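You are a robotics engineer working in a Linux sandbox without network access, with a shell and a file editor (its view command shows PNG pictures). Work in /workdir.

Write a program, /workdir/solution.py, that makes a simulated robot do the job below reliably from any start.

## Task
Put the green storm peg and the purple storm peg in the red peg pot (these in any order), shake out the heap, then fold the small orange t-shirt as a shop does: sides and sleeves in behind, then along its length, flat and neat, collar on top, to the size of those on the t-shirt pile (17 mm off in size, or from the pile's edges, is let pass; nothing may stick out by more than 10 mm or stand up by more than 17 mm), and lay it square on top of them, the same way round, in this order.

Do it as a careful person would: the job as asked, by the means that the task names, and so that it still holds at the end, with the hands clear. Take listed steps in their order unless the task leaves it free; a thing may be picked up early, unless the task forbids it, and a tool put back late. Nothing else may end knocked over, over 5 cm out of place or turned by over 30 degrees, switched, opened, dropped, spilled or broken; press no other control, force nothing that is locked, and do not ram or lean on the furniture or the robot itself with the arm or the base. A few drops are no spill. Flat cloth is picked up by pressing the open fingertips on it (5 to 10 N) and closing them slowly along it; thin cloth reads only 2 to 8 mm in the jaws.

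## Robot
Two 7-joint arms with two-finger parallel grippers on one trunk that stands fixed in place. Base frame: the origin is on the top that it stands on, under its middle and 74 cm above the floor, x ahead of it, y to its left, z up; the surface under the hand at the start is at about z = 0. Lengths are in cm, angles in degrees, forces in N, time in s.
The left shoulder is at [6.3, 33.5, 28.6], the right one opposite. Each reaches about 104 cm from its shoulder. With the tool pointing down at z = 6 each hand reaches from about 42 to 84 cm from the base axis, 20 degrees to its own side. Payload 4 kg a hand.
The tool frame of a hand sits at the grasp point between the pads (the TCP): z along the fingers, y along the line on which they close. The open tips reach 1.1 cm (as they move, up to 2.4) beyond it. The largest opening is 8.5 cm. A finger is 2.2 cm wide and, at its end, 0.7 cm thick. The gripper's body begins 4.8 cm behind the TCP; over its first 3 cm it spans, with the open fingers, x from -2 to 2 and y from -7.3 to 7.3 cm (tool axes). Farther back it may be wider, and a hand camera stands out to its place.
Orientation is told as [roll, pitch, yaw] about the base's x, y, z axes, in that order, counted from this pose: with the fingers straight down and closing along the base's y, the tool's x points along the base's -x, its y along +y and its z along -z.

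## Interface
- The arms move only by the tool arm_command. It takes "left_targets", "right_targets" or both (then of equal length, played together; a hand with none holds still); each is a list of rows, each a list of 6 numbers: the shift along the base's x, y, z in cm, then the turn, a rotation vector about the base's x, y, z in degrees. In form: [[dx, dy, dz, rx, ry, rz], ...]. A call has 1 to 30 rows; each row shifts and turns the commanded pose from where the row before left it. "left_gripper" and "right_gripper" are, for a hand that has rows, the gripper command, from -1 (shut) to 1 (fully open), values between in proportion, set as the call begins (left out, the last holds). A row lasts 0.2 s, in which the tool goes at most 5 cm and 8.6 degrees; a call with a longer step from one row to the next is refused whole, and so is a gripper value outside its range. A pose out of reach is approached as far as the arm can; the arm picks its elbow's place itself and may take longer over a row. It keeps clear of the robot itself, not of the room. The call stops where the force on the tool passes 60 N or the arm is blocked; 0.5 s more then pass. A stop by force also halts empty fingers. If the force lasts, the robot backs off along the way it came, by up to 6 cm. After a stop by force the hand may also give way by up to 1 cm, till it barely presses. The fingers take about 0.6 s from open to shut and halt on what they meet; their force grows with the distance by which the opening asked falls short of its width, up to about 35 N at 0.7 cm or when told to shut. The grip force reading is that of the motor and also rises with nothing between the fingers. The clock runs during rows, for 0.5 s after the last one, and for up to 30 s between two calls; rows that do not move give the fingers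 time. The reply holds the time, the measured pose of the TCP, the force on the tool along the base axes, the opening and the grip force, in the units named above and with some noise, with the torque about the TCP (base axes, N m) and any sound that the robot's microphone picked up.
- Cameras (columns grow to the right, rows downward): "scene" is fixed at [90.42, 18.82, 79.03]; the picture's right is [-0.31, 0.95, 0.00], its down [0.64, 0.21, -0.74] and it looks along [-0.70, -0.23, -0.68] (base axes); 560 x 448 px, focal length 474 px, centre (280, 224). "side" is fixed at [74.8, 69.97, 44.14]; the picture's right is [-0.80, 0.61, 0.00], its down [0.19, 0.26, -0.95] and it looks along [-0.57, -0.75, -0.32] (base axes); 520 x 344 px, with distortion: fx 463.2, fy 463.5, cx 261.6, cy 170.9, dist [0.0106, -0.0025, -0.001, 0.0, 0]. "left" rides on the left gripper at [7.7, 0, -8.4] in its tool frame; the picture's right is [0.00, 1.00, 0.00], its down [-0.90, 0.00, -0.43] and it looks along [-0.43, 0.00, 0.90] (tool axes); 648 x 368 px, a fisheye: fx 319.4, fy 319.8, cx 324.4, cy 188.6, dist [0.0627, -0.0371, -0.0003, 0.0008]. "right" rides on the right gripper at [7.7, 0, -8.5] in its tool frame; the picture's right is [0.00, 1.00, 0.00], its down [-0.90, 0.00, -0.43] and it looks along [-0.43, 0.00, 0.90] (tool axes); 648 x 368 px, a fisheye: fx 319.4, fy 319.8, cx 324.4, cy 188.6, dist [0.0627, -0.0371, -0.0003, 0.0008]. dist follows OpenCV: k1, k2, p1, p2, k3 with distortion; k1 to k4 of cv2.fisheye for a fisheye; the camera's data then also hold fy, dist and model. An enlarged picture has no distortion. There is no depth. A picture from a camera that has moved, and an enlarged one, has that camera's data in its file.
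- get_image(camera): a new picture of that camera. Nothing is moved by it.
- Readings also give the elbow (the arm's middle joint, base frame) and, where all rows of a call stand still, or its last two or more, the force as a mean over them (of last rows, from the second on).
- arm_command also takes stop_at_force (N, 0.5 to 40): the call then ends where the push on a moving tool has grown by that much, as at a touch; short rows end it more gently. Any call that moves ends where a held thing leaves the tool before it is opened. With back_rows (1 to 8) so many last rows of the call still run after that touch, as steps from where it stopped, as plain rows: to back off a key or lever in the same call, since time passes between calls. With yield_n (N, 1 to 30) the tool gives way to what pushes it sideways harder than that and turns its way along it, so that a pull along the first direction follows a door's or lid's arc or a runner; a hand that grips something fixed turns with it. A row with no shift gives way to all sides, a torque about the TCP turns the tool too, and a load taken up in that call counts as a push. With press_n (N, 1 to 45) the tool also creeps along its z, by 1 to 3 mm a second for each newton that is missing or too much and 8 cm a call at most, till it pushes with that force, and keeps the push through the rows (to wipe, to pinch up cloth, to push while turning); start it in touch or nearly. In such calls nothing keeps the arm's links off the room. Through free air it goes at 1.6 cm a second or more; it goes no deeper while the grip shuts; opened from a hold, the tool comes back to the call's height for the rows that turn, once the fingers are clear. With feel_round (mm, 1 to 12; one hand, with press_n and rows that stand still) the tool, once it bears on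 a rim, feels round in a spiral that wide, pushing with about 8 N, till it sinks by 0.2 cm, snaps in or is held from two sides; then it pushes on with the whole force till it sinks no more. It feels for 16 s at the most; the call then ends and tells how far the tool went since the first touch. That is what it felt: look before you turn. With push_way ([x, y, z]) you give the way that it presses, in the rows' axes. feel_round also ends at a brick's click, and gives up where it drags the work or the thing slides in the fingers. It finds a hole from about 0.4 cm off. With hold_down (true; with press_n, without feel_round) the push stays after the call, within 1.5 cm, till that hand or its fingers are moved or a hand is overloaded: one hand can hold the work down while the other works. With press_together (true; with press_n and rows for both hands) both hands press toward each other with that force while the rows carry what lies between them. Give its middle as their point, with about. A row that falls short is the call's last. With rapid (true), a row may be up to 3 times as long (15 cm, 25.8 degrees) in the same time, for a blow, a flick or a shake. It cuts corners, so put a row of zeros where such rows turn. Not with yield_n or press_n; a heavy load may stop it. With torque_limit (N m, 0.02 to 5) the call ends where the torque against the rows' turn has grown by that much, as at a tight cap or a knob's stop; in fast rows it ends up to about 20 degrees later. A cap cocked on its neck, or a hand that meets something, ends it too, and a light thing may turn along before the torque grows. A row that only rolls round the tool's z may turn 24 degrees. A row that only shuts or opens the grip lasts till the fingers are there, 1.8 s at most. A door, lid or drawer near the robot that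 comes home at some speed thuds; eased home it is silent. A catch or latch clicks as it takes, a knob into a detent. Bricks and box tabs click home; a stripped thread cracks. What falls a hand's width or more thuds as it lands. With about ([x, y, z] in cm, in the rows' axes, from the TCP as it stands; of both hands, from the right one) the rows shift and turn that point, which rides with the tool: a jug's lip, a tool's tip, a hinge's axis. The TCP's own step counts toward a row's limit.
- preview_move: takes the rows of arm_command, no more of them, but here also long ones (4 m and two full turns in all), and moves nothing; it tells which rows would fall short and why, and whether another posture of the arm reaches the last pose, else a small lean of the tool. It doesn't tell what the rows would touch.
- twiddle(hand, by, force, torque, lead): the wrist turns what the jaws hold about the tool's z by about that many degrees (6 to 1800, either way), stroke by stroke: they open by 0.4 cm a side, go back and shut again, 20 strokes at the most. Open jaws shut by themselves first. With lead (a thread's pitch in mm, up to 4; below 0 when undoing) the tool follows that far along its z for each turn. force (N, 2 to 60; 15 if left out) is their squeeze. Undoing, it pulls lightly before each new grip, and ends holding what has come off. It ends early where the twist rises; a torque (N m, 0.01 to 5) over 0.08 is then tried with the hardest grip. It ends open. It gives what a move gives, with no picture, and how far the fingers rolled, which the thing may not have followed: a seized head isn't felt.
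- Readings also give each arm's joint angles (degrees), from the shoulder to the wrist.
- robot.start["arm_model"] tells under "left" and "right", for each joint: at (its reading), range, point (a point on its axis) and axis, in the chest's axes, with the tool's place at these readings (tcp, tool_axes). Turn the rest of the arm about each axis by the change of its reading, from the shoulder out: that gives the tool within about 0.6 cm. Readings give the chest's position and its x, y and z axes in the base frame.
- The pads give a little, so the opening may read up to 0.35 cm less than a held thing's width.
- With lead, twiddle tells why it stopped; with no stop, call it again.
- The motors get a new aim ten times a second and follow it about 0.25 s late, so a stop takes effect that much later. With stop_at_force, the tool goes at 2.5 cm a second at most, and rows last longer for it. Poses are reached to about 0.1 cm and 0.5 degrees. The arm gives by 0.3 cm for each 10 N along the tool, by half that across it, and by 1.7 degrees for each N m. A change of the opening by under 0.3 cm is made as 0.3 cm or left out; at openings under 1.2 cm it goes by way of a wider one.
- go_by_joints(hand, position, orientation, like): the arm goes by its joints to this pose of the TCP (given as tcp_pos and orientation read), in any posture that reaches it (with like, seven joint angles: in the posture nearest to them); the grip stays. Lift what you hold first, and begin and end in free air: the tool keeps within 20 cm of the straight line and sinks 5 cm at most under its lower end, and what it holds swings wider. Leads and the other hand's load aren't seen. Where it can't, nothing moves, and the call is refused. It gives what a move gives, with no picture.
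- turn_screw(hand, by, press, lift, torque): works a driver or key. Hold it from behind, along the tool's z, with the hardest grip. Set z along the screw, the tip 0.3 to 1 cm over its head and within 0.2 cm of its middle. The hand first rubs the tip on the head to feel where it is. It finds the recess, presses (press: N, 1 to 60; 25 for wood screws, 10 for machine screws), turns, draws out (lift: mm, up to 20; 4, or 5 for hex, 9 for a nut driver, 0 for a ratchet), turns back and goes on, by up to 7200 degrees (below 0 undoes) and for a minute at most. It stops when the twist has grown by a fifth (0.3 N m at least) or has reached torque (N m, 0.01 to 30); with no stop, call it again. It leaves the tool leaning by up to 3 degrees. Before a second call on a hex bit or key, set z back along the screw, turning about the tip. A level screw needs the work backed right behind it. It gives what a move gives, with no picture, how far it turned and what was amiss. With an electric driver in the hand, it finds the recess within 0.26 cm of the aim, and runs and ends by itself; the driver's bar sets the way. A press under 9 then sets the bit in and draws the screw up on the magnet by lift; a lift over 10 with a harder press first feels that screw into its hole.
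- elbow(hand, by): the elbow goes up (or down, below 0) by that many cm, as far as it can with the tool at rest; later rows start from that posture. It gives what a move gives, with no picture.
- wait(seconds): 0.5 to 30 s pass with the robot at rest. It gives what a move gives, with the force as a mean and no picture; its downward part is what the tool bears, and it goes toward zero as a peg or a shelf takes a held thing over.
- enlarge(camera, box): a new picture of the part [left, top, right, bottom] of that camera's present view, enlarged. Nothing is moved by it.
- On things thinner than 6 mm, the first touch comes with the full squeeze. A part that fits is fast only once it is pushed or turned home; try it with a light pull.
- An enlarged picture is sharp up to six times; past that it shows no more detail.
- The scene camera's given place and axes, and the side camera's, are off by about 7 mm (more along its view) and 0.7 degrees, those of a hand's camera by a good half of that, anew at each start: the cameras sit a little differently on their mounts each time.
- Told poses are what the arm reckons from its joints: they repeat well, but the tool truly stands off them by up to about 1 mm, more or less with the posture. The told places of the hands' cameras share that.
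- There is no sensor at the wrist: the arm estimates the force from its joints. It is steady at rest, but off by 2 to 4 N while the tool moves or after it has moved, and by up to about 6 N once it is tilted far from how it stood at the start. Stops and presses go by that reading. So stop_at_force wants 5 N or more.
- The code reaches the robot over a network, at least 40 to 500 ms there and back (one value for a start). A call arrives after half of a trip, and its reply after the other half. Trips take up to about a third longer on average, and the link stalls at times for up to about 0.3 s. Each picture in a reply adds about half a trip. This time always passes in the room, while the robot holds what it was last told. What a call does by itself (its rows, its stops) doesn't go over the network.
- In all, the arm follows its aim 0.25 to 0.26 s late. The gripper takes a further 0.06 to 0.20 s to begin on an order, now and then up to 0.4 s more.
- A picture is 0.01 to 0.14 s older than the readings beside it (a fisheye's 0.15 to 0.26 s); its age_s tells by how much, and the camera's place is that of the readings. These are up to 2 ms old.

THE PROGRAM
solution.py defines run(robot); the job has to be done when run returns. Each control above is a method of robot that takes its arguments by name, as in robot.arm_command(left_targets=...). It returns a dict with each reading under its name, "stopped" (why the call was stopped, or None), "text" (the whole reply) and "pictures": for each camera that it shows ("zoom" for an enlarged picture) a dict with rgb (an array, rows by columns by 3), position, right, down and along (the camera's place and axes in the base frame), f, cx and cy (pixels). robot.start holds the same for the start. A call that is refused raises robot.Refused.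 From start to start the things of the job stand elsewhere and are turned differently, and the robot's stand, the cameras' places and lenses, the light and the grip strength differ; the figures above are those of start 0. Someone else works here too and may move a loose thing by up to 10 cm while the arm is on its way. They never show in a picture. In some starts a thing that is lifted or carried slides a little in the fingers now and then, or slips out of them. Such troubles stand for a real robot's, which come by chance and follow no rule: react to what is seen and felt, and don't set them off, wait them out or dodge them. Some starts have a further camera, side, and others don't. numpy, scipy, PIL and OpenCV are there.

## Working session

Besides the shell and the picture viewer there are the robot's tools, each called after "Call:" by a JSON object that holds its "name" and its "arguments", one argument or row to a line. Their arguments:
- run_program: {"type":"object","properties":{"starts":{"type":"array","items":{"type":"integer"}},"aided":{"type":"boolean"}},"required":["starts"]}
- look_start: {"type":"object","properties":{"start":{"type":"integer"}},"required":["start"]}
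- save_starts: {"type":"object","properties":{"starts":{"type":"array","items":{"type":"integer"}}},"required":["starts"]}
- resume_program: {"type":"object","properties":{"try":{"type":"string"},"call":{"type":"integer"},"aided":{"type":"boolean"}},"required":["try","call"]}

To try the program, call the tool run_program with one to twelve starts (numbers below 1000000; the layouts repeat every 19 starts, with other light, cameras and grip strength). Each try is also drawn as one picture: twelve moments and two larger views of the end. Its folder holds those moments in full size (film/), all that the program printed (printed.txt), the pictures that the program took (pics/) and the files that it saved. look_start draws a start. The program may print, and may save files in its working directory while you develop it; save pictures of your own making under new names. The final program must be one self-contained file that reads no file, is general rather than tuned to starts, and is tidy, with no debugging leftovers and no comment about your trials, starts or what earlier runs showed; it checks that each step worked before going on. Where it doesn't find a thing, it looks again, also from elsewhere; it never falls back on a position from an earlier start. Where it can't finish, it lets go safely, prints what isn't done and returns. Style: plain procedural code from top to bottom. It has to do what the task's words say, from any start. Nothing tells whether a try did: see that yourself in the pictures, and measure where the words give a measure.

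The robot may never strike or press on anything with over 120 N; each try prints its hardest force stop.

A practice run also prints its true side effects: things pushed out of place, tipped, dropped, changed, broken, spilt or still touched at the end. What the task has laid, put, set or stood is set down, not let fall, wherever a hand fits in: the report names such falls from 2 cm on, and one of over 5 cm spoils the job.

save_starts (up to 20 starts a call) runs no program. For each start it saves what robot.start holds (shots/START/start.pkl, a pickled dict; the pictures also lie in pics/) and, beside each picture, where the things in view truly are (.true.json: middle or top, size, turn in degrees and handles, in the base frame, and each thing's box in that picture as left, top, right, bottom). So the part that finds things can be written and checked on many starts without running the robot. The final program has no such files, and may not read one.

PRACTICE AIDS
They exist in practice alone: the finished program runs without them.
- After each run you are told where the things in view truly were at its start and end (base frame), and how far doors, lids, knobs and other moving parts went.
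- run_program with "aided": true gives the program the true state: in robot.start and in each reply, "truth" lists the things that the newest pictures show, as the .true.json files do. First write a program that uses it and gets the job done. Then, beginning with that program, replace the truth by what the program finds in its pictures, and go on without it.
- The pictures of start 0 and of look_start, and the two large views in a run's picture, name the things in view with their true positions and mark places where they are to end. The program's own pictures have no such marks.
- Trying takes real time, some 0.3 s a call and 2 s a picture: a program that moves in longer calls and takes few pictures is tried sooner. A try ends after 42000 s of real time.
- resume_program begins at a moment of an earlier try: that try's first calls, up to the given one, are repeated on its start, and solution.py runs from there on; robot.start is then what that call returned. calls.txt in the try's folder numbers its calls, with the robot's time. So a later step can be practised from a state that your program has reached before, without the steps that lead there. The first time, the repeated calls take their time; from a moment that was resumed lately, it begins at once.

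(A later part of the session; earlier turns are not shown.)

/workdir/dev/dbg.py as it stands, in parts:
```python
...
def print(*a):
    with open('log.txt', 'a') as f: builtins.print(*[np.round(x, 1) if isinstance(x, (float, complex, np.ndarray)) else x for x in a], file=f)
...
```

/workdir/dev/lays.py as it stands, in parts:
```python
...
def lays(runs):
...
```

```bash
cd /workdir/runs; for d in 022_start*; do echo $d; grep -h "^strip\|^short\|^folded\|^hang" $d/log.txt | paste - - - - | cut -c1-260; done; cd ../dev; python3 - <<'E'
from lays import *
np.set_printoptions(precision=1,suppress=True,linewidth=250)
for c in lays(['022']):
    f=c['flat']; own=((f[:,0]+1j*f[:,1]-c['mid'])/c['head'])
    post=c['post']; p=((post[:,0]+1j*post[:,1]-c['pile'])/c['collar'])
    print(c['d'][-3:],c['rel'],'len',c['length'],'sh',c['sh'],'hem',own[:2],'gap',c['sh']-own[:2].real,'post hem',p[:2],'neck',p[4:], post[4,2], 'last',c['J'][-1][1], c['V']['early'], c['V']['brush'])
E
```

```text
022_start760
strip [9.3 9. ] [9.2 8.4] length 44.0 18.7 (-42.7+6.6j) (-42.1-6j)	short 12.8	folded (42.4-0.8j) 0.3 23.8 19.0 pile (37.3+46.9j) 177.2 23.1 19.2	hang 14.7 end (34.2+47.1j) lean 0.0
strip [9.5 8. ] [9.6 8.9] length 43.7 19.5 (-42.4+5.8j) (-42.4-6.6j)	short 12.8	folded (44.4+0.6j) 1.6 24.2 19.4 pile (37.4+47j) 176.8 23.1 19.2	hang 15.3 end (33.6+47.2j) lean 0.0
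022_start763
strip [9.7 9.3] [9.2 7.6] length 44.2 19.5 (-42.9+7j) (-41.8-5.4j)	short 12.5	folded (41-1.1j) -4.8 24.1 19.4 pile (28.4+48.2j) -176.3 22.8 18.8	hang 15.0 end (24.8+48j) lean -3.1
022_start778
strip [9.5 8.6] [9.6 8.9] length 43.7 19.2 (-42.5+6.2j) (-42-6.5j)	short 11.9	folded (44.1+0.4j) -0.5 23.6 19.5 pile (40.6+37.2j) -169.2 22.6 18.9	hang 14.6 end (37.4+36.6j) lean 0.0
022_start780
strip [9.5 8.7] [9.2 8.1] length 44.2 19.2 (-43.3+6.5j) (-42.3-5.9j)	short 11.9	folded (44.6+0.7j) 0.0 24.2 19.3 pile (33.7+48.7j) -149.4 22.8 19.0	hang 15.5 end (30.1+46.7j) lean 0.0
022_start786
strip [9.7 9.7] [9.3 7.4] length 43.9 19.6 (-43+7.4j) (-42.5-5j)	short 12.0	folded (41.2+1.9j) -0.7 24.9 19.2 pile (31.1+49.3j) 180.0 23.0 18.8	hang 15.9 end (26.6+49.3j) lean -0.7
022_start791
strip [9.7 8.8] [9.4 8.1] length 43.7 19.6 (-42.8+6.6j) (-42-5.8j)	short 12.2	folded (44.2-0.5j) 0.0 24.2 19.6 pile (36.2+42.5j) -175.4 22.8 19.0	hang 15.1 end (32.5+42.2j) lean 0.0
022_start800
strip [9.2 9. ] [9.1 7.6] length 43.7 18.6 (-42.4+6.9j) (-41.6-5.5j)	short 12.8	folded (40.5-0.5j) -1.7 24.9 18.6 pile (35.6+49j) 160.6 23.0 18.9	hang 16.0 end (31.4+50.5j) lean 0.0
strip [9.4 8.5] [9.5 8.6] length 43.1 19.1 (-41.8+6.1j) (-41.8-6.3j)	short 12.8	folded (40.7+0.9j) 1.5 24.9 19.1 pile (35.5+49.2j) 160.0 22.9 18.9	hang 15.7 end (31.5+50.7j) lean 0.0
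022_start808
strip [9.5 7.8] [9.5 9.5] length 43.5 19.4 (-42.2+5.4j) (-42.4-7.1j)	short 12.0	folded (40.8+2j) 3.3 23.9 19.5 pile (28.8+45.5j) -163.7 22.5 18.8	hang 14.8 end (25.4+44.5j) lean -0.9
strip [9.7 8.2] [9.8 8.9] length 43.2 19.9 (-41.9+5.8j) (-41.7-6.6j)	short 12.4	folded (42+2.7j) 0.6 24.1 19.6 pile (28.8+45.5j) -163.3 22.6 18.9	hang 15.2 end (25+44.4j) lean -1.5
022_start812
strip [9.1 8.8] [9.  8.5] length 43.9 18.2 (-42.7+6.4j) (-42.2-6.1j)	short 11.8	folded (41.1-1j) 0.0 24.0 19.0 pile (31.8+41.6j) 169.3 22.6 18.7	hang 15.1 end (28+42.3j) lean -2.5
022_start822
strip [9.1 8.1] [9.1 8.7] length 43.4 18.5 (-42.6+5.9j) (-41.6-6.5j)	short 12.2	folded (43.5+1j) 2.4 24.6 18.6 pile (40.1+42.4j) -173.7 22.6 18.8	hang 15.8 end (35.7+41.9j) lean 0.0
strip [9.4 9.6] [9.4 8.3] length 42.5 19.2 (-41.7+7.2j) (-41.5-5.9j)	short 12.4	folded (43.4+0.8j) -3.7 25.1 19.8 pile (40.2+42.4j) -174.6 22.6 18.8	hang 16.4 end (35.1+41.9j) lean 0.0
022_start823
strip [9.7 8.9] [9.7 9. ] length 43.7 19.8 (-42.8+6.5j) (-42.8-6.6j)	short 12.1	folded (40.6+1.2j) -0.9 25.1 19.7 pile (33+43.6j) -155.5 22.9 19.0	hang 16.3 end (28.6+41.6j) lean 0.0
022_start834
strip [9.8 9. ] [9.6 8.2] length 44.2 19.7 (-43.3+6.6j) (-42.7-5.8j)	short 12.4	folded (41.1+0.8j) -1.4 25.2 19.7 pile (29.1+47.3j) 174.4 23.0 19.1	hang 16.2 end (24.4+47.8j) lean -8.0
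760 0 len 23.8 sh 10.9 hem [6.7-3.6j 6.9+1.9j] gap [4.2 4. ] post hem [8.7+2.5j 9.8-1.6j] neck [6.2-0.4j] 9.8 last [-0.2 -1.3 -0.5  0.3] 0.3 6
760 5 len 24.2 sh 11.3 hem [6.5-1.9j 3.1+2.1j] gap [4.8 8.2] post hem [8.7+1.7j 8.8-1.8j] neck [9.7-2.2j] 6.4 last [-0.1 -0.7  0.9 -0.1] 0.3 6
763 0 len 24.1 sh 11.0 hem [5.1+0.1j 5.8+3.1j] gap [5.9 5.2] post hem [7.5-0.3j 7. -2.4j] neck [6.9+0.6j] 9.0 last [ 0.1 -1.1  0.3 -0. ] 0.3 6
778 0 len 23.6 sh 10.9 hem [6. -3.1j 6.7+2.1j] gap [4.9 4.2] post hem [8.8+2.2j 8.7-1.3j] neck [6.8+0.4j] 9.0 last [ 0.4 -1.5  0.4  0.1] 0.3 6
780 0 len 24.2 sh 11.5 hem [4.9-2.6j 5.7+1.8j] gap [6.6 5.8] post hem [6.1+2.5j 7.1-1.5j] neck [10.4+1.2j] 7.0 last [-0.3  0.7  0.5  0.6] 1.3 6
786 0 len 24.9 sh 11.6 hem [4.9-2.1j 5.3+2.2j] gap [6.7 6.3] post hem [7.7+2.1j 8.1-1.7j] neck [11.5-0.7j] 6.4 last [ 1.  -1.2  1.1 -0.7] 1.3 6
791 0 len 24.2 sh 11.2 hem [5.9-2.9j 5.1+3.5j] gap [5.3 6.1] post hem [8.5+2.j  8.2-1.9j] neck [7.1+0.3j] 10.1 last [ 1.1 -1.4  0.2  0.1] 1.3 6
800 0 len 24.9 sh 11.6 hem [3.9-2.6j 5. +1.3j] gap [7.7 6.6] post hem [5.7+2.7j 7.1-1.2j] neck [10.6-0.7j] 6.4 last [ 0.4 -0.1 -0.  -0.3] 1.3 7.2
800 3 len 24.9 sh 11.4 hem [5.3-1.5j 4.2+2.6j] gap [6.1 7.2] post hem [7.7+3.4j 6.5-2.1j] neck [12.9-0.2j] 3.6 last [ 1.7 -2.2  2.  -1.1] 1.3 7.2
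808 0 len 23.9 sh 10.9 hem [6.5-1.9j 6.2+2.6j] gap [4.4 4.7] post hem [8.4+2.5j 8.6-2.1j] neck [11.4+0.7j] 6.8 last [ 0.3 -1.   1.  -0.3] 1.3 7.2
808 3 len 24.1 sh 11.3 hem [6.2-0.8j 5.2+3.9j] gap [5.1 6.1] post hem [8.2+0.5j 8.1-3.j ] neck [11.8+0.6j] 6.2 last [ 0.7 -1.5  1.1 -0. ] 1.3 7.2
812 0 len 24.0 sh 11.2 hem [6.2-2.3j 6. +1.8j] gap [5.  5.2] post hem [7.4+1.4j 6.6-1.2j] neck [7.4+0.2j] 9.7 last [-0.4 -0.1 -0.3 -0.1] 1.3 7.2
822 0 len 24.6 sh 11.6 hem [4.8-2.4j 5.1+1.8j] gap [6.8 6.5] post hem [6.5+2.5j 8. -1.5j] neck [11.3+2.4j] 6.5 last [ 1.5 -1.1 -0.   0.6] 0.3 7.2
822 3 len 25.1 sh 11.9 hem [3.7-1.5j 3.2+8.j ] gap [8.2 8.7] post hem [-1. -1.4j  4.9-8.2j] neck [12.3-1.3j] 5.9 last [ 0.8  0.1 -1.   1.5] 0.3 7.2
823 0 len 25.1 sh 11.9 hem [4.9-3.2j 4.2+2.7j] gap [7.  7.7] post hem [ 6.4+3.6j -6.2+9.8j] neck [10.4+2.j] 8.0 last [ 0.1  1.3  1.1 -0.2] 0.3 7.2
834 0 len 25.2 sh 11.7 hem [3.8-1.8j 4.9+2.3j] gap [7.9 6.8] post hem [5.9+1.7j 7.7-2.3j] neck [9.+0.3j] 8.2 last [ 1.9 -2.   0.4  0.2] 0.3 7.2
```

```bash
cd /workdir/dev; for s in 760 763 778 780 786 791 800 808 812 822 823 834; do echo -n "$s: "; ls ../runs/022_start$s/rel_* | wc -l; done; python3 - <<'E'
from lays import *
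print(' '.join(f"022_{c['d'][-3:]}:{c['rel']},{c['J'][0][0]},{c['J'][-1][0]}" for c in lays(['022'])))
E
```

```text
760: 9
763: 3
778: 5
780: 3
786: 3
791: 3
800: 6
808: 6
812: 4
822: 8
823: 5
834: 3
022_760:0,1,4 022_760:5,6,8 022_763:0,1,2 022_778:0,1,4 022_780:0,1,2 022_786:0,1,2 022_791:0,1,2 022_800:0,1,2 022_800:3,4,5 022_808:0,1,2 022_808:3,4,5 022_812:0,1,3 022_822:0,1,2 022_822:3,4,7 022_823:0,1,4 022_834:0,1,2
```

```bash
cd /workdir/dev; python3 rv.py /tmp/a.png 2 022_760:0,1,4 022_778:0,1,4 022_800:3,4,5 022_834:0,1,2;  python3 rv.py /tmp/b.png 2 022_763:2 022_780:2 022_786:2 022_791:2 022_800:2 022_808:2 022_808:5 022_812:3 022_822:2 022_760:8 022_822:7 022_823:4
```

```text
(no output)
```

View /tmp/a.png

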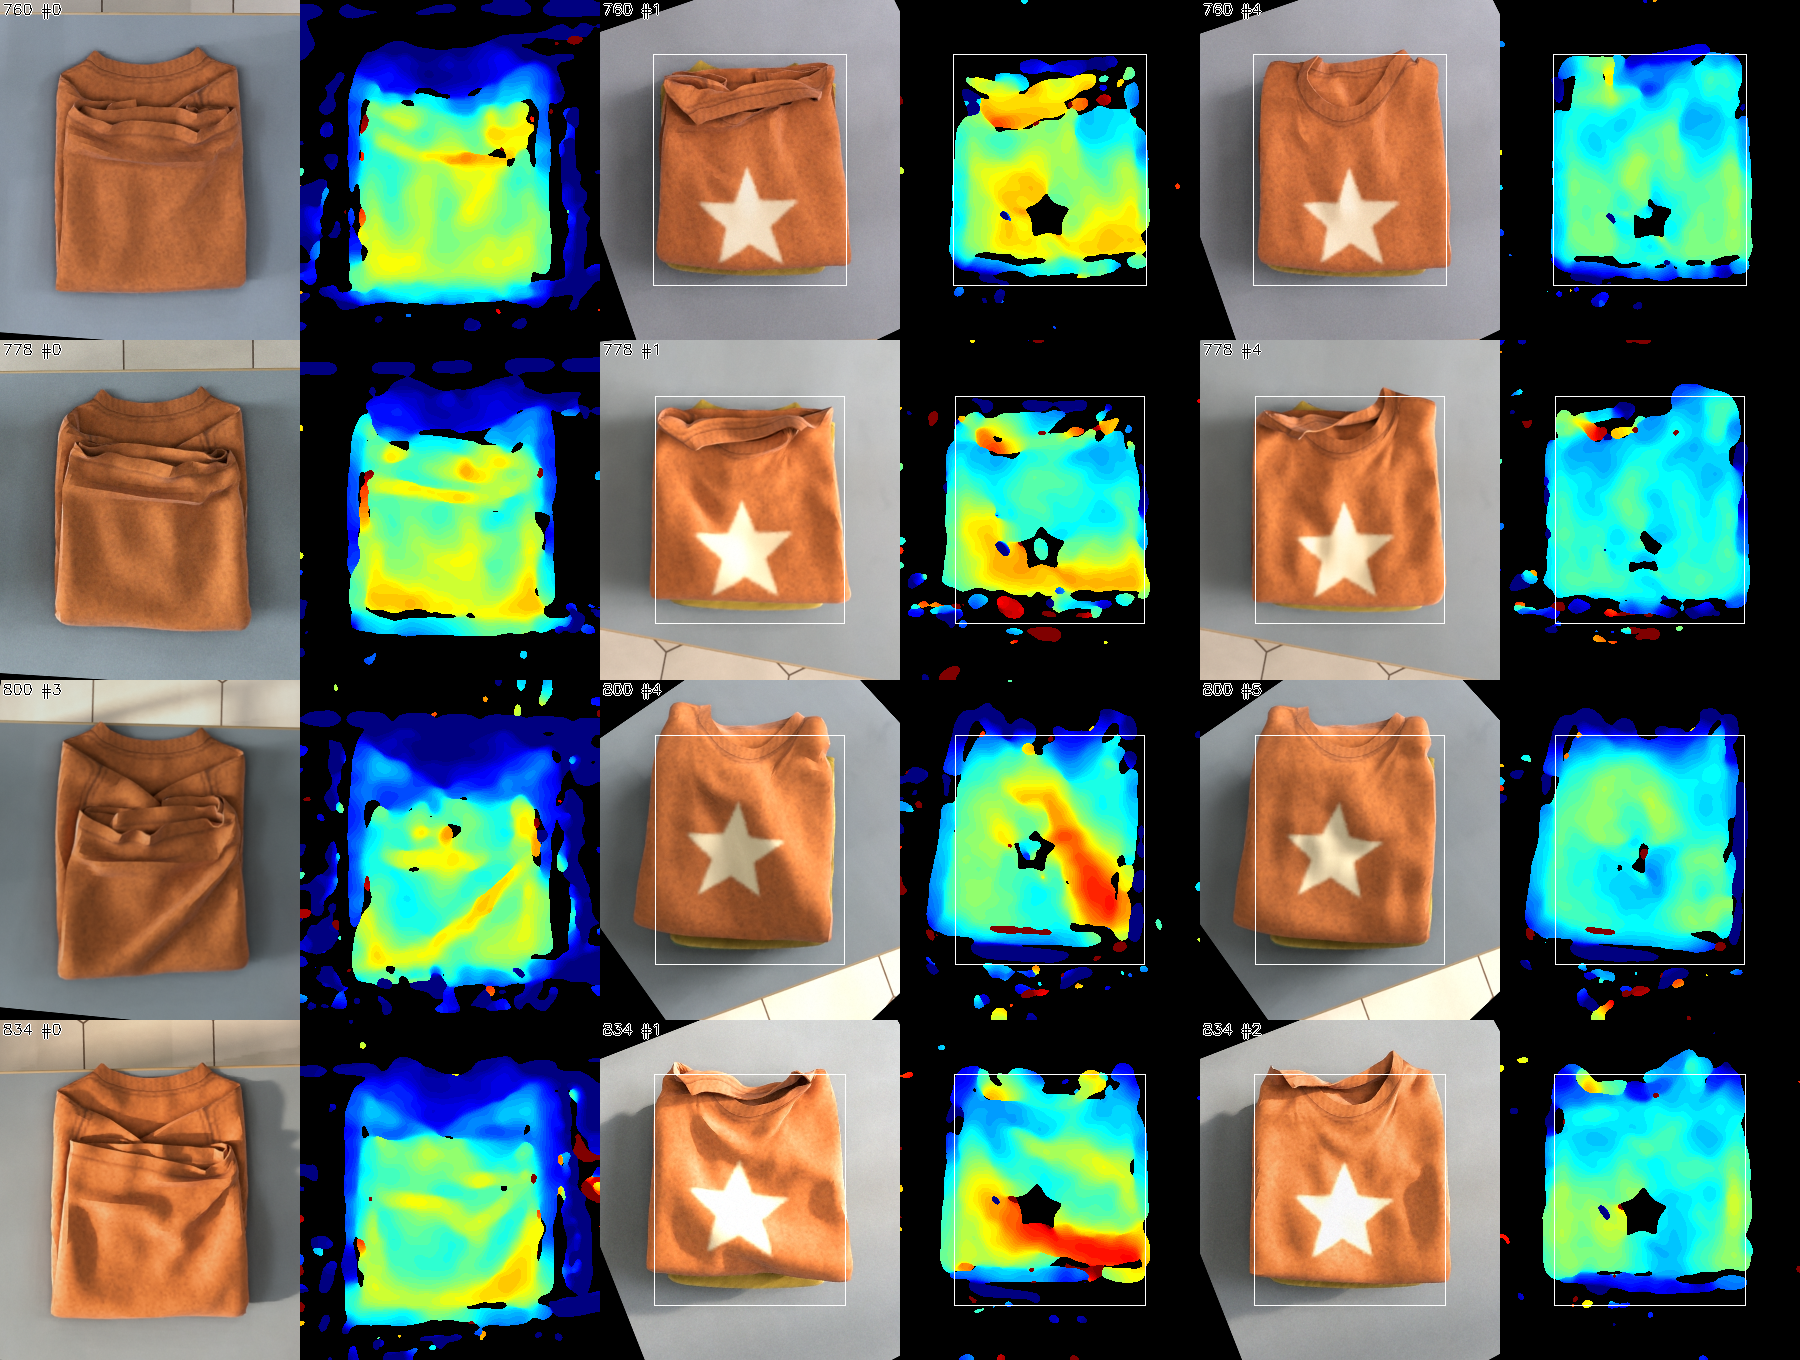

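View /tmp/b.png

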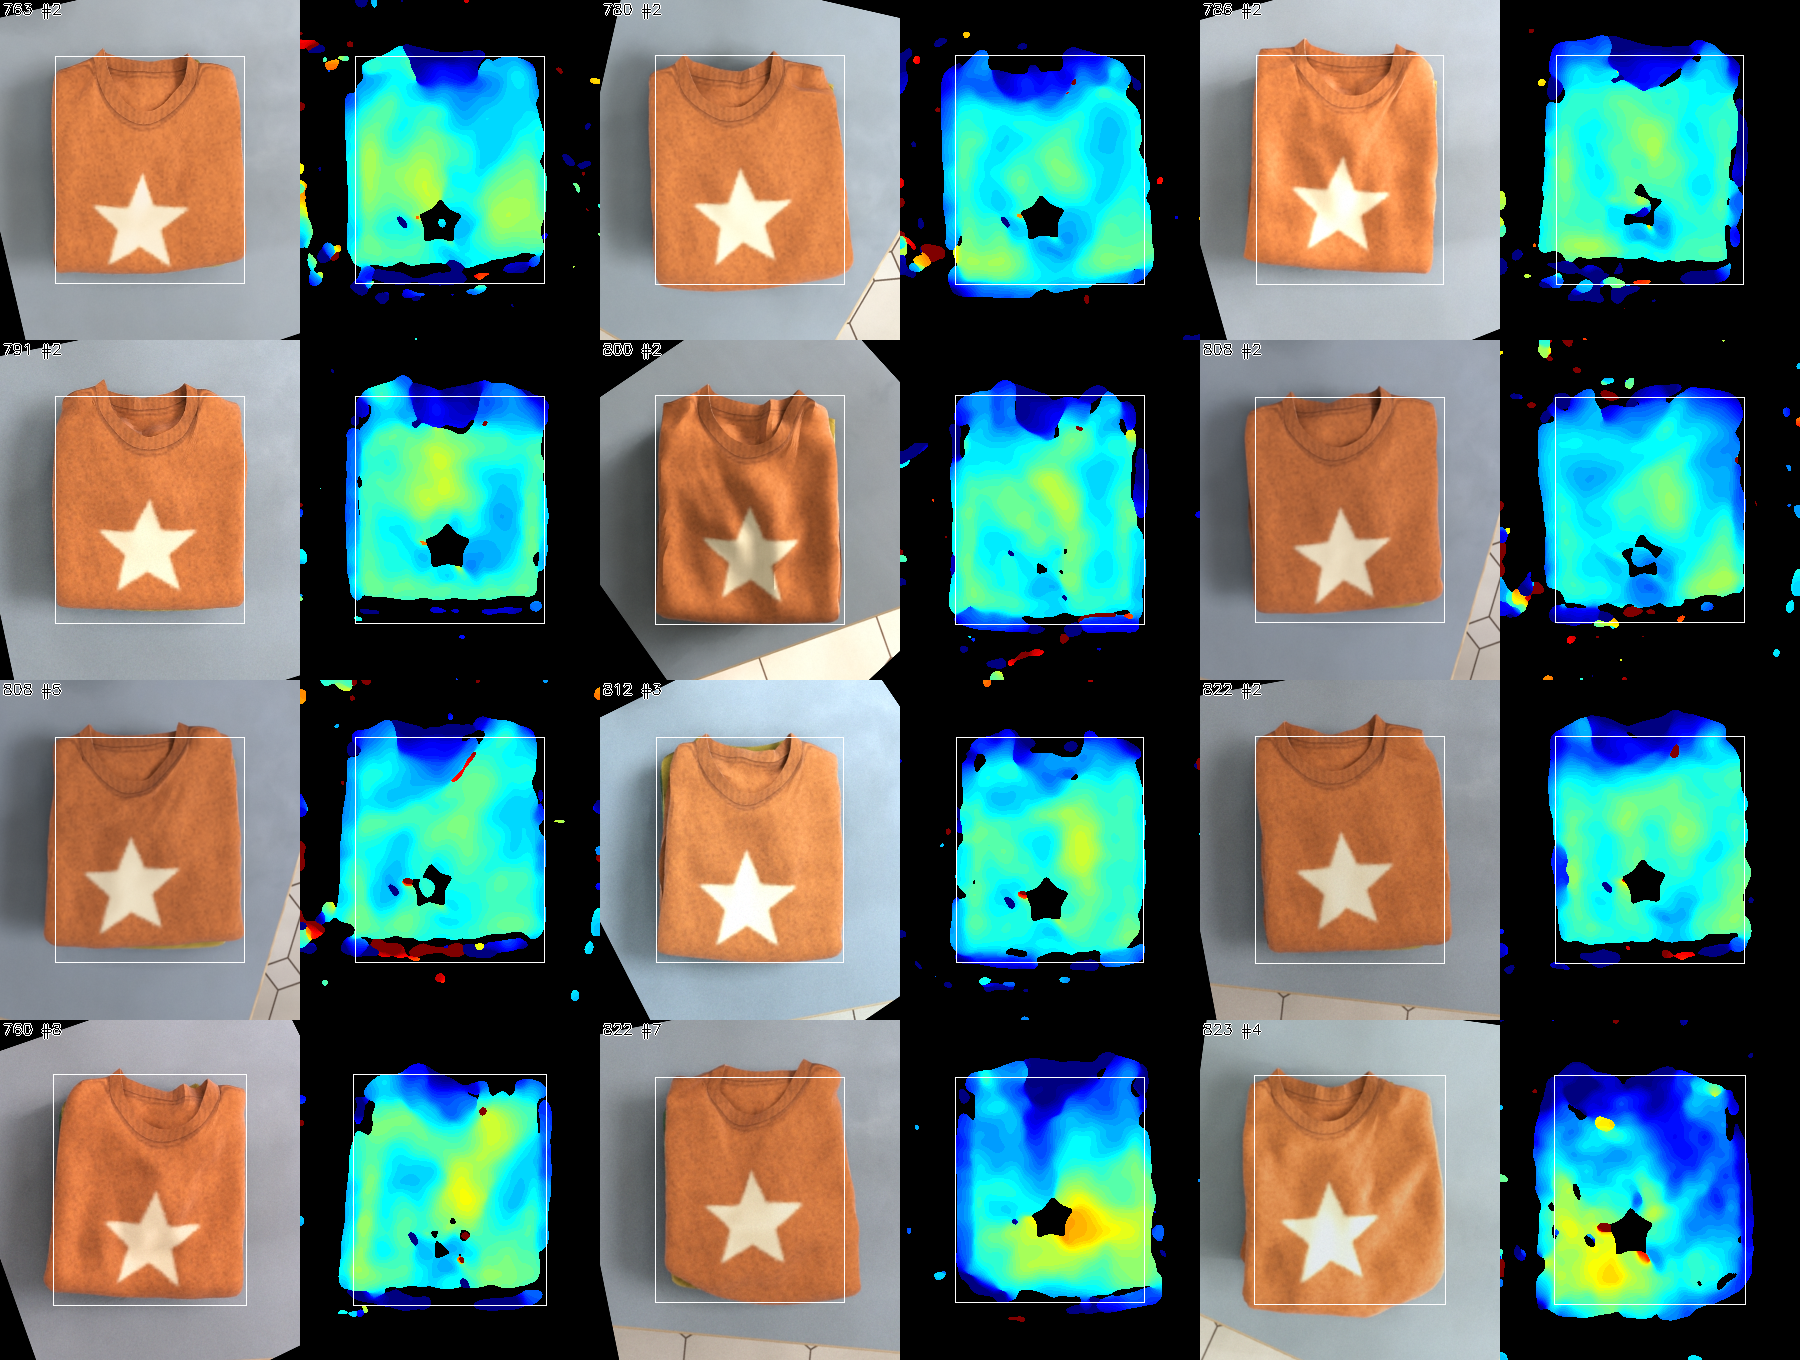

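```bash
cd /workdir/dev; cat > t13.py <<'E'
import glob,re,json,os,numpy as np,cv2
exec(open('p1_arms.py').read()); exec(open('p2_see.py').read())
def load(f):
    c=json.load(open(f[:-4]+'.json')); c={k:(np.array(v) if isinstance(v,list) else v) for k,v in c.items()}
    c['rgb']=cv2.imread(f)[...,::-1].copy(); return c
if __name__=='__main__':
  rows=[]
  for f in sorted(glob.glob('/workdir/runs/02[12]_start*/log.txt')+glob.glob('/workdir/runs/019_start*/log.txt')):
    cur=None
    for l in open(f):
        w=l.split()
        if not w: continue
        if 'picture right' in l and ' open ' in l: op=float(re.search(r'open (\S+)',l)[1]); n=int(w[0])
        if w[0]=='span': span=w[1]
        if w[0]=='neck':
            cur=[f[14:26],n,span,float(w[3]),float(w[2]),op,'']; span='-'
            if cur[3]<=17 and abs(cur[4])<78: rows.append(cur)
        elif cur and w[0] in('left','right') and w[1]=='tip': cur[6]+=f' k{w[6]}/{w[2]}/{w[4]}'
        elif cur and w[0]=='fit' and 'area' in w: cur.append(w[4]); cur=None
        elif cur and w[0]=='Trying': cur.append(w[-1]); cur=None
  for r in sorted(rows,key=lambda r:r[5])[:45]: print(*r)
E
python3 t13.py; ls ../runs/022_start791/pics | tail -12; cat ../runs/022_start791/pics/075_right.json; tail -5 ../runs/022_start791/calls.txt | cut -c1-200
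```

```text
022_start791 366 48.8 14.4 35.2 0.4  k30/49/58.1 k30/36/79.4 view
019_start570 385 49.7 14.4 33.4 0.5  k30/48/79.5 k30/36/75.2 659.7
019_start582 340 51.3 13.3 -14.7 0.5  k30/39/138.5 k30/57/45.4 1224.9
019_start626 100 51.9 5.7 -45.8 0.5  k44/59/13.8 k30/51/34.5 1381.5
021_start688 361 51.4 4.7 48.1 0.5  k30/50/40.4 k44/59/13.9 1148.5
021_start702 99 53.7 4.5 -45.9 0.5  k44/59/13.4 k30/53/29.5 1408.9
021_start702 288 53.0 5.0 46.5 0.5  k30/50/41.6 k44/58/13.6 1430.7
021_start708 195 50.9 13.3 37.4 0.5  k30/59/41.3 k30/36/82.9 1214.2
021_start751 378 50.1 14.0 28.7 0.5  k30/57/53.9 k30/37/78.3 1156.2
022_start763 361 50.9 14.6 33.2 0.5  k30/53/42.2 k30/36/79.4 1256.4
022_start778 100 50.4 7.7 -43.1 0.5  k30/50/52.3 k30/51/39.6 1387.5
022_start780 333 50.3 15.8 45.7 0.5  k29/51/71.8 k30/37/79.3 986.5
022_start822 362 50.7 5.5 41.4 0.5  k30/48/70.2 k44/59/8.8 1367.7
022_start823 328 50.0 13.7 34.3 0.5  k30/49/54.4 k30/36/77.9 1132.9
019_start570 321 51.3 4.3 -44.9 0.6  k44/58/11.3 k30/42/102.7 back
019_start573 101 50.5 9.4 -36.7 0.6  k44/57/22.4 k30/50/53.1 1432.0
019_start578 106 53.0 11.1 -32.1 0.6  k44/57/16.5 k44/57/8.5 1492.0
019_start582 108 52.4 4.5 -36.2 0.6  k44/58/9.6 k30/49/61.2 1449.0
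019_start594 100 49.8 6.7 -45.0 0.6  k44/58/13.0 k30/52/37.2 1442.5
019_start594 263 53.6 4.6 45.3 0.6  k30/50/39.2 k44/58/23.4 1436.2
019_start596 100 50.9 10.2 -49.7 0.6  k44/58/6.8 k44/56/22.5 1478.4
019_start596 227 52.1 6.0 38.5 0.6  k30/52/30.5 k44/59/14.4 1462.6
019_start598 145 52.0 8.1 -36.5 0.6  k44/57/14.0 k30/50/52.6 1421.0
019_start598 489 49.9 5.2 44.2 0.6  things
019_start603 100 49.9 10.3 -38.8 0.6  k44/56/11.6 k30/51/60.0 1443.5
019_start610 101 53.3 8.6 -39.5 0.6  k44/57/9.4 k30/53/61.7 1421.8
019_start618 115 53.7 10.3 -31.7 0.6  k44/57/16.9 k30/52/44.9 1473.4
019_start624 101 50.7 13.8 -38.0 0.6  k44/56/7.9 k44/56/18.9 1439.6
019_start624 300 52.1 8.3 41.6 0.6  k30/46/102.9 k44/55/14.2 back
019_start624 411 52.1 4.7 37.0 0.6  k30/49/55.7 k44/57/13.1 1423.7
021_start688 100 52.8 6.1 -43.9 0.6  k44/59/16.3 k44/57/12.5 1349.1
021_start688 452 53.6 5.5 46.6 0.6  k29/56/19.0 k44/58/7.5 1417.0
021_start691 99 51.0 14.2 -34.4 0.6  k44/55/11.5 k44/56/12.7 1476.8
021_start704 180 50.9 5.8 -41.3 0.6  k44/57/12.5 k30/49/74.2 1370.5
021_start704 306 49.8 14.7 -16.9 0.6  k30/37/74.7 k44/66/22.0 1405.4
021_start708 129 52.5 4.2 -39.5 0.6  k44/58/7.5 k44/56/14.9 back
021_start719 324 49.1 6.4 26.8 0.6  k44/56/7.4 k44/57/14.4 back
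021_start719 392 53.7 8.9 -41.3 0.6  k30/59/40.3 k30/49/67.8 1384.9
021_start731 115 53.1 6.4 -40.4 0.6  k44/58/12.7 k30/51/49.5 1419.3
021_start731 329 53.9 5.1 36.3 0.6  k30/51/32.5 k44/57/11.9 1343.5
021_start733 99 52.8 4.4 -44.2 0.6  k44/58/10.5 k30/51/39.2 1411.4
021_start733 274 49.6 6.0 49.8 0.6  k23/44/116.2 k44/58/13.2 1377.1
021_start734 115 52.2 7.4 -32.0 0.6  k44/57/9.8 k44/57/10.3 1487.8
021_start734 290 53.1 9.4 37.4 0.6  k30/50/53.1 k44/57/10.2 1392.8
021_start741 102 50.2 14.2 -22.5 0.6  k30/36/78.2 k44/66/24.3 1352.5
414_zoom.json
414_zoom.png
417_right.json
417_right.png
418_zoom.json
418_zoom.png
427_zoom.json
427_zoom.png
430_right.json
430_right.png
431_zoom.json
431_zoom.png
{"position": [36.94, 2.51, 60.16], "right": [-0.0024, -1.0, 0.0034], "down": [-0.9805, 0.0029, 0.1965], "along": [-0.1965, -0.0028, -0.9805], "f": 319.4, "cx": 324.4, "cy": 188.6, "fy": 319.8, "dist": [0.0627, -0.0371, -0.0003, 0.0008], "model": "fisheye", "age_s": 0.187}375 801.4 s enlarge
376 804.4 s arm_command
377 807.1 s arm_command
378 807.3 s get_image
379 807.6 s enlarge
```

```bash
cd /workdir/dev; python3 - <<'E'
import glob,re,numpy as np
E=[]
for f in sorted(glob.glob('/workdir/runs/02[12]_start*/log.txt')):
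    first=None
    for l in open(f):
        m=re.search(r'pile (\[.*?\]) (\S+)',l)
        if m and 'pot' in l or (m and 'picture' in l):
            t=eval(m[1]); yaw=float(m[2]) if m[2]!='None' else np.nan
            if first is None: first=(t,yaw)
        if l.startswith('folded'):
            m=re.match(r'folded \((.*?)\) (\S+) (\S+) (\S+) pile \((.*?)\) (\S+) (\S+) (\S+)',l)
            p=complex(m[5]); c=np.exp(1j*np.radians(float(m[6])))
            e=(p-complex(t[0],t[1]))/c; E.append(e)
            print(f[14:26],np.round(e,1),round((float(m[6])-yaw+45)%90-45,1),m[7],m[8])
    print('   first',first,'last',t,yaw)
E=np.array(E); print(E.mean(),E.real.std(),E.imag.std())
E
ls /workdir/shots | head -3; cat /workdir/shots/$(ls /workdir/shots | head -1)/pics/000_scene.true.json | head -c 2500
```

```text
021_start688 (-0.2+0.2j) 0.8 22.4 18.8
021_start688 (-0.2+0.3j) 0.8 22.4 18.8
   first ([34.6, 37.3, 5.2], 111.0) last [34.8, 37.2, 5.2] 111.0
021_start691 (-0.4-0j) 1.6 22.5 18.7
021_start691 (-0.5-0j) 2.3 22.6 18.6
   first ([30.5, 49.5, 5.2], 88.0) last [31.1, 50.5, 5.2] 83.0
021_start702 (-0.2+0.1j) 0.4 22.4 18.7
021_start702 (-0.1-0.3j) 2.5 22.5 18.7
   first ([40.5, 37.3, 5.2], 99.0) last [40.8, 37.6, 5.2] 98.0
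021_start704 (-0.2+0j) 1.6 22.5 18.8
   first ([33.6, 48.8, 5.2], 119.0) last [33.7, 48.8, 5.2] 119.0
021_start708 (-0.2+0.1j) 1.7 22.3 18.7
   first ([39.8, 42.4, 5.2], 94.0) last [39.8, 42.5, 5.2] 94.0
021_start719 (-0.3+0.1j) 1.9 22.3 18.5
021_start719 (-0.4+0j) 1.1 22.2 18.6
   first ([34.2, 51.0, 5.2], 95.0) last [34.2, 51.5, 5.2] 95.0
021_start731 (-0.4+0.1j) 1.0 22.4 18.8
021_start731 (-0.3+0.1j) 1.7 22.5 18.7
   first ([32.3, 51.1, 5.2], 120.0) last [32.4, 51.2, 5.2] 120.0
021_start733 (-0.3+0.4j) 0.5 22.7 19.0
021_start733 (-0.4+0.2j) 0.8 22.6 18.9
   first ([35.9, 43.1, 5.2], 85.0) last [36.1, 43.2, 5.2] 85.0
021_start734 (-0.2+0.1j) 2.0 22.4 18.8
021_start734 (-0.2+0.1j) 1.8 22.5 18.8
   first ([35.9, 42.6, 5.2], 93.0) last [35.9, 42.8, 5.2] 93.0
021_start741 (-0.4+0.3j) 1.7 22.2 18.6
021_start741 (-0.4+0.1j) 2.1 22.2 18.5
   first ([37.2, 47.0, 5.2], 85.0) last [37.2, 47.1, 5.2] 85.0
021_start751 (-0.2+0.2j) 1.8 22.5 18.8
021_start751 (-0.3+0.2j) 1.6 22.5 18.8
   first ([28.3, 45.5, 5.2], 105.0) last [28.3, 45.7, 5.2] 104.0
021_start754 (-0.6-0.2j) 0.8 22.7 18.8
021_start754 (-0.6-0.2j) 0.6 22.8 18.8
   first ([28.3, 50.4, 5.2], 71.0) last [28.4, 50.5, 5.2] 71.0
022_start760 (-0.1-0j) 2.2 23.1 19.2
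022_start760 (-0.2+0.1j) 1.8 23.1 19.2
   first ([37.2, 46.9, 5.2], 85.0) last [37.3, 47.2, 5.2] 85.0
022_start763 (-0.5+0.2j) 1.7 22.8 18.8
   first ([27.8, 48.0, 5.2], 93.0) last [28.1, 49.2, 5.2] 90.0
022_start778 (-0.1+0.1j) 1.8 22.6 18.9
   first ([40.5, 37.3, 5.2], 99.0) last [40.6, 37.3, 5.2] 98.0
022_start780 (-0+0.1j) 1.6 22.8 19.0
   first ([33.6, 48.8, 5.2], 119.0) last [33.6, 48.9, 5.2] 119.0
022_start786 (-0.6+0.2j) 2.0 23.0 18.8
   first ([30.5, 49.5, 5.2], 88.0) last [30.5, 49.6, 5.2] 88.0
022_start791 (-0.3+0.2j) 1.6 22.8 19.0
   first ([35.9, 42.7, 5.2], 93.0) last [35.8, 42.8, 5.2] 93.0
022_start800 (-0.5+0.2j) 1.6 23.0 18.9
022_start800 (-0.4+0.2j) 1.0 22.9 18.9
   first ([35.2, 49.3, 5.2], 69.0) last [35.2, 49.5, 5.2] 69.0
022_start808 (-0.5+0.1j) 1.3 22.5 18.8
022_start808 (-0.5+0.1j) 1.7 22.6 18.9
   first ([28.3, 45.5, 5.2], 105.0) last [28.3, 45.6, 5.2] 105.0
022_start812 (-0.6-0j) 0.3 22.6 18.7
   first ([31.2, 41.7, 5.2], 79.0) last [31.1, 41.9, 5.2] 79.0
022_start822 (-0.3+0j) 2.3 22.6 18.8
022_start822 (-0.3+0.1j) 1.4 22.6 18.8
   first ([39.8, 42.4, 5.2], 94.0) last [40.0, 42.7, 5.2] 94.0
022_start823 (-0.4-0.1j) 1.5 22.9 19.0
   first ([32.7, 43.3, 5.2], 113.0) last [32.8, 43.3, 5.2] 113.0
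022_start834 (-0.5+0.1j) 1.4 23.0 19.1
   first ([28.6, 47.4, 5.2], 83.0) last [28.4, 47.5, 5.2] 83.0
(-0.33392703424198017+0.09277126262104442j) 0.15070539782649064 0.1340283006839312
0
1
10
{"time_s": 0.0, "things": [{"name": "green storm peg", "centre": [48.3, -31.7, 1.2], "size": [7.0, 2.1, 1.6], "yaw": -92.0, "tilt": 0, "foot_top_z": [0.4, 2.0], "box": [82, 317, 116, 337]}, {"name": "red peg pot", "centre": [32.2, -29.5, 3.4], "size": [10.2, 10.2, 6.0], "yaw": 172.0, "tilt": 0, "foot_top_z": [0.4, 6.4], "box": [122, 239, 173, 290]}, {"name": "purple storm peg", "centre": [42.4, -30.9, 1.2], "size": [7.0, 2.1, 1.6], "yaw": -106.0, "tilt": 0, "foot_top_z": [0.4, 2.0], "box": [104, 293, 134, 317]}, {"name": "small orange t-shirt", "centre": [36.8, -3.6, 3.0], "corners": [[35.0, -13.1, 0.3], [45.6, -2.3, 0.9], [36.9, 7.2, 1.1], [25.4, -7.6, 0.8]], "top_z": 9.8, "own_corners": [[36.0, 3.5, 0.2], [36.6, -2.0, 0.1], [26.6, -7.2, 0.1], [44.3, 2.4, 0.1]], "lies_open": 0.2, "neck": [34.1, -12.2, 0.4], "box": [213, 272, 308, 363]}, {"name": "peg tray", "centre": [38.9, -30.4, 0.6], "size": [12.0, 26.0, 1.1], "yaw": 82.0, "tilt": 0, "foot_top_z": [0.0, 1.1], "box": [67, 256, 188, 354]}]}
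```

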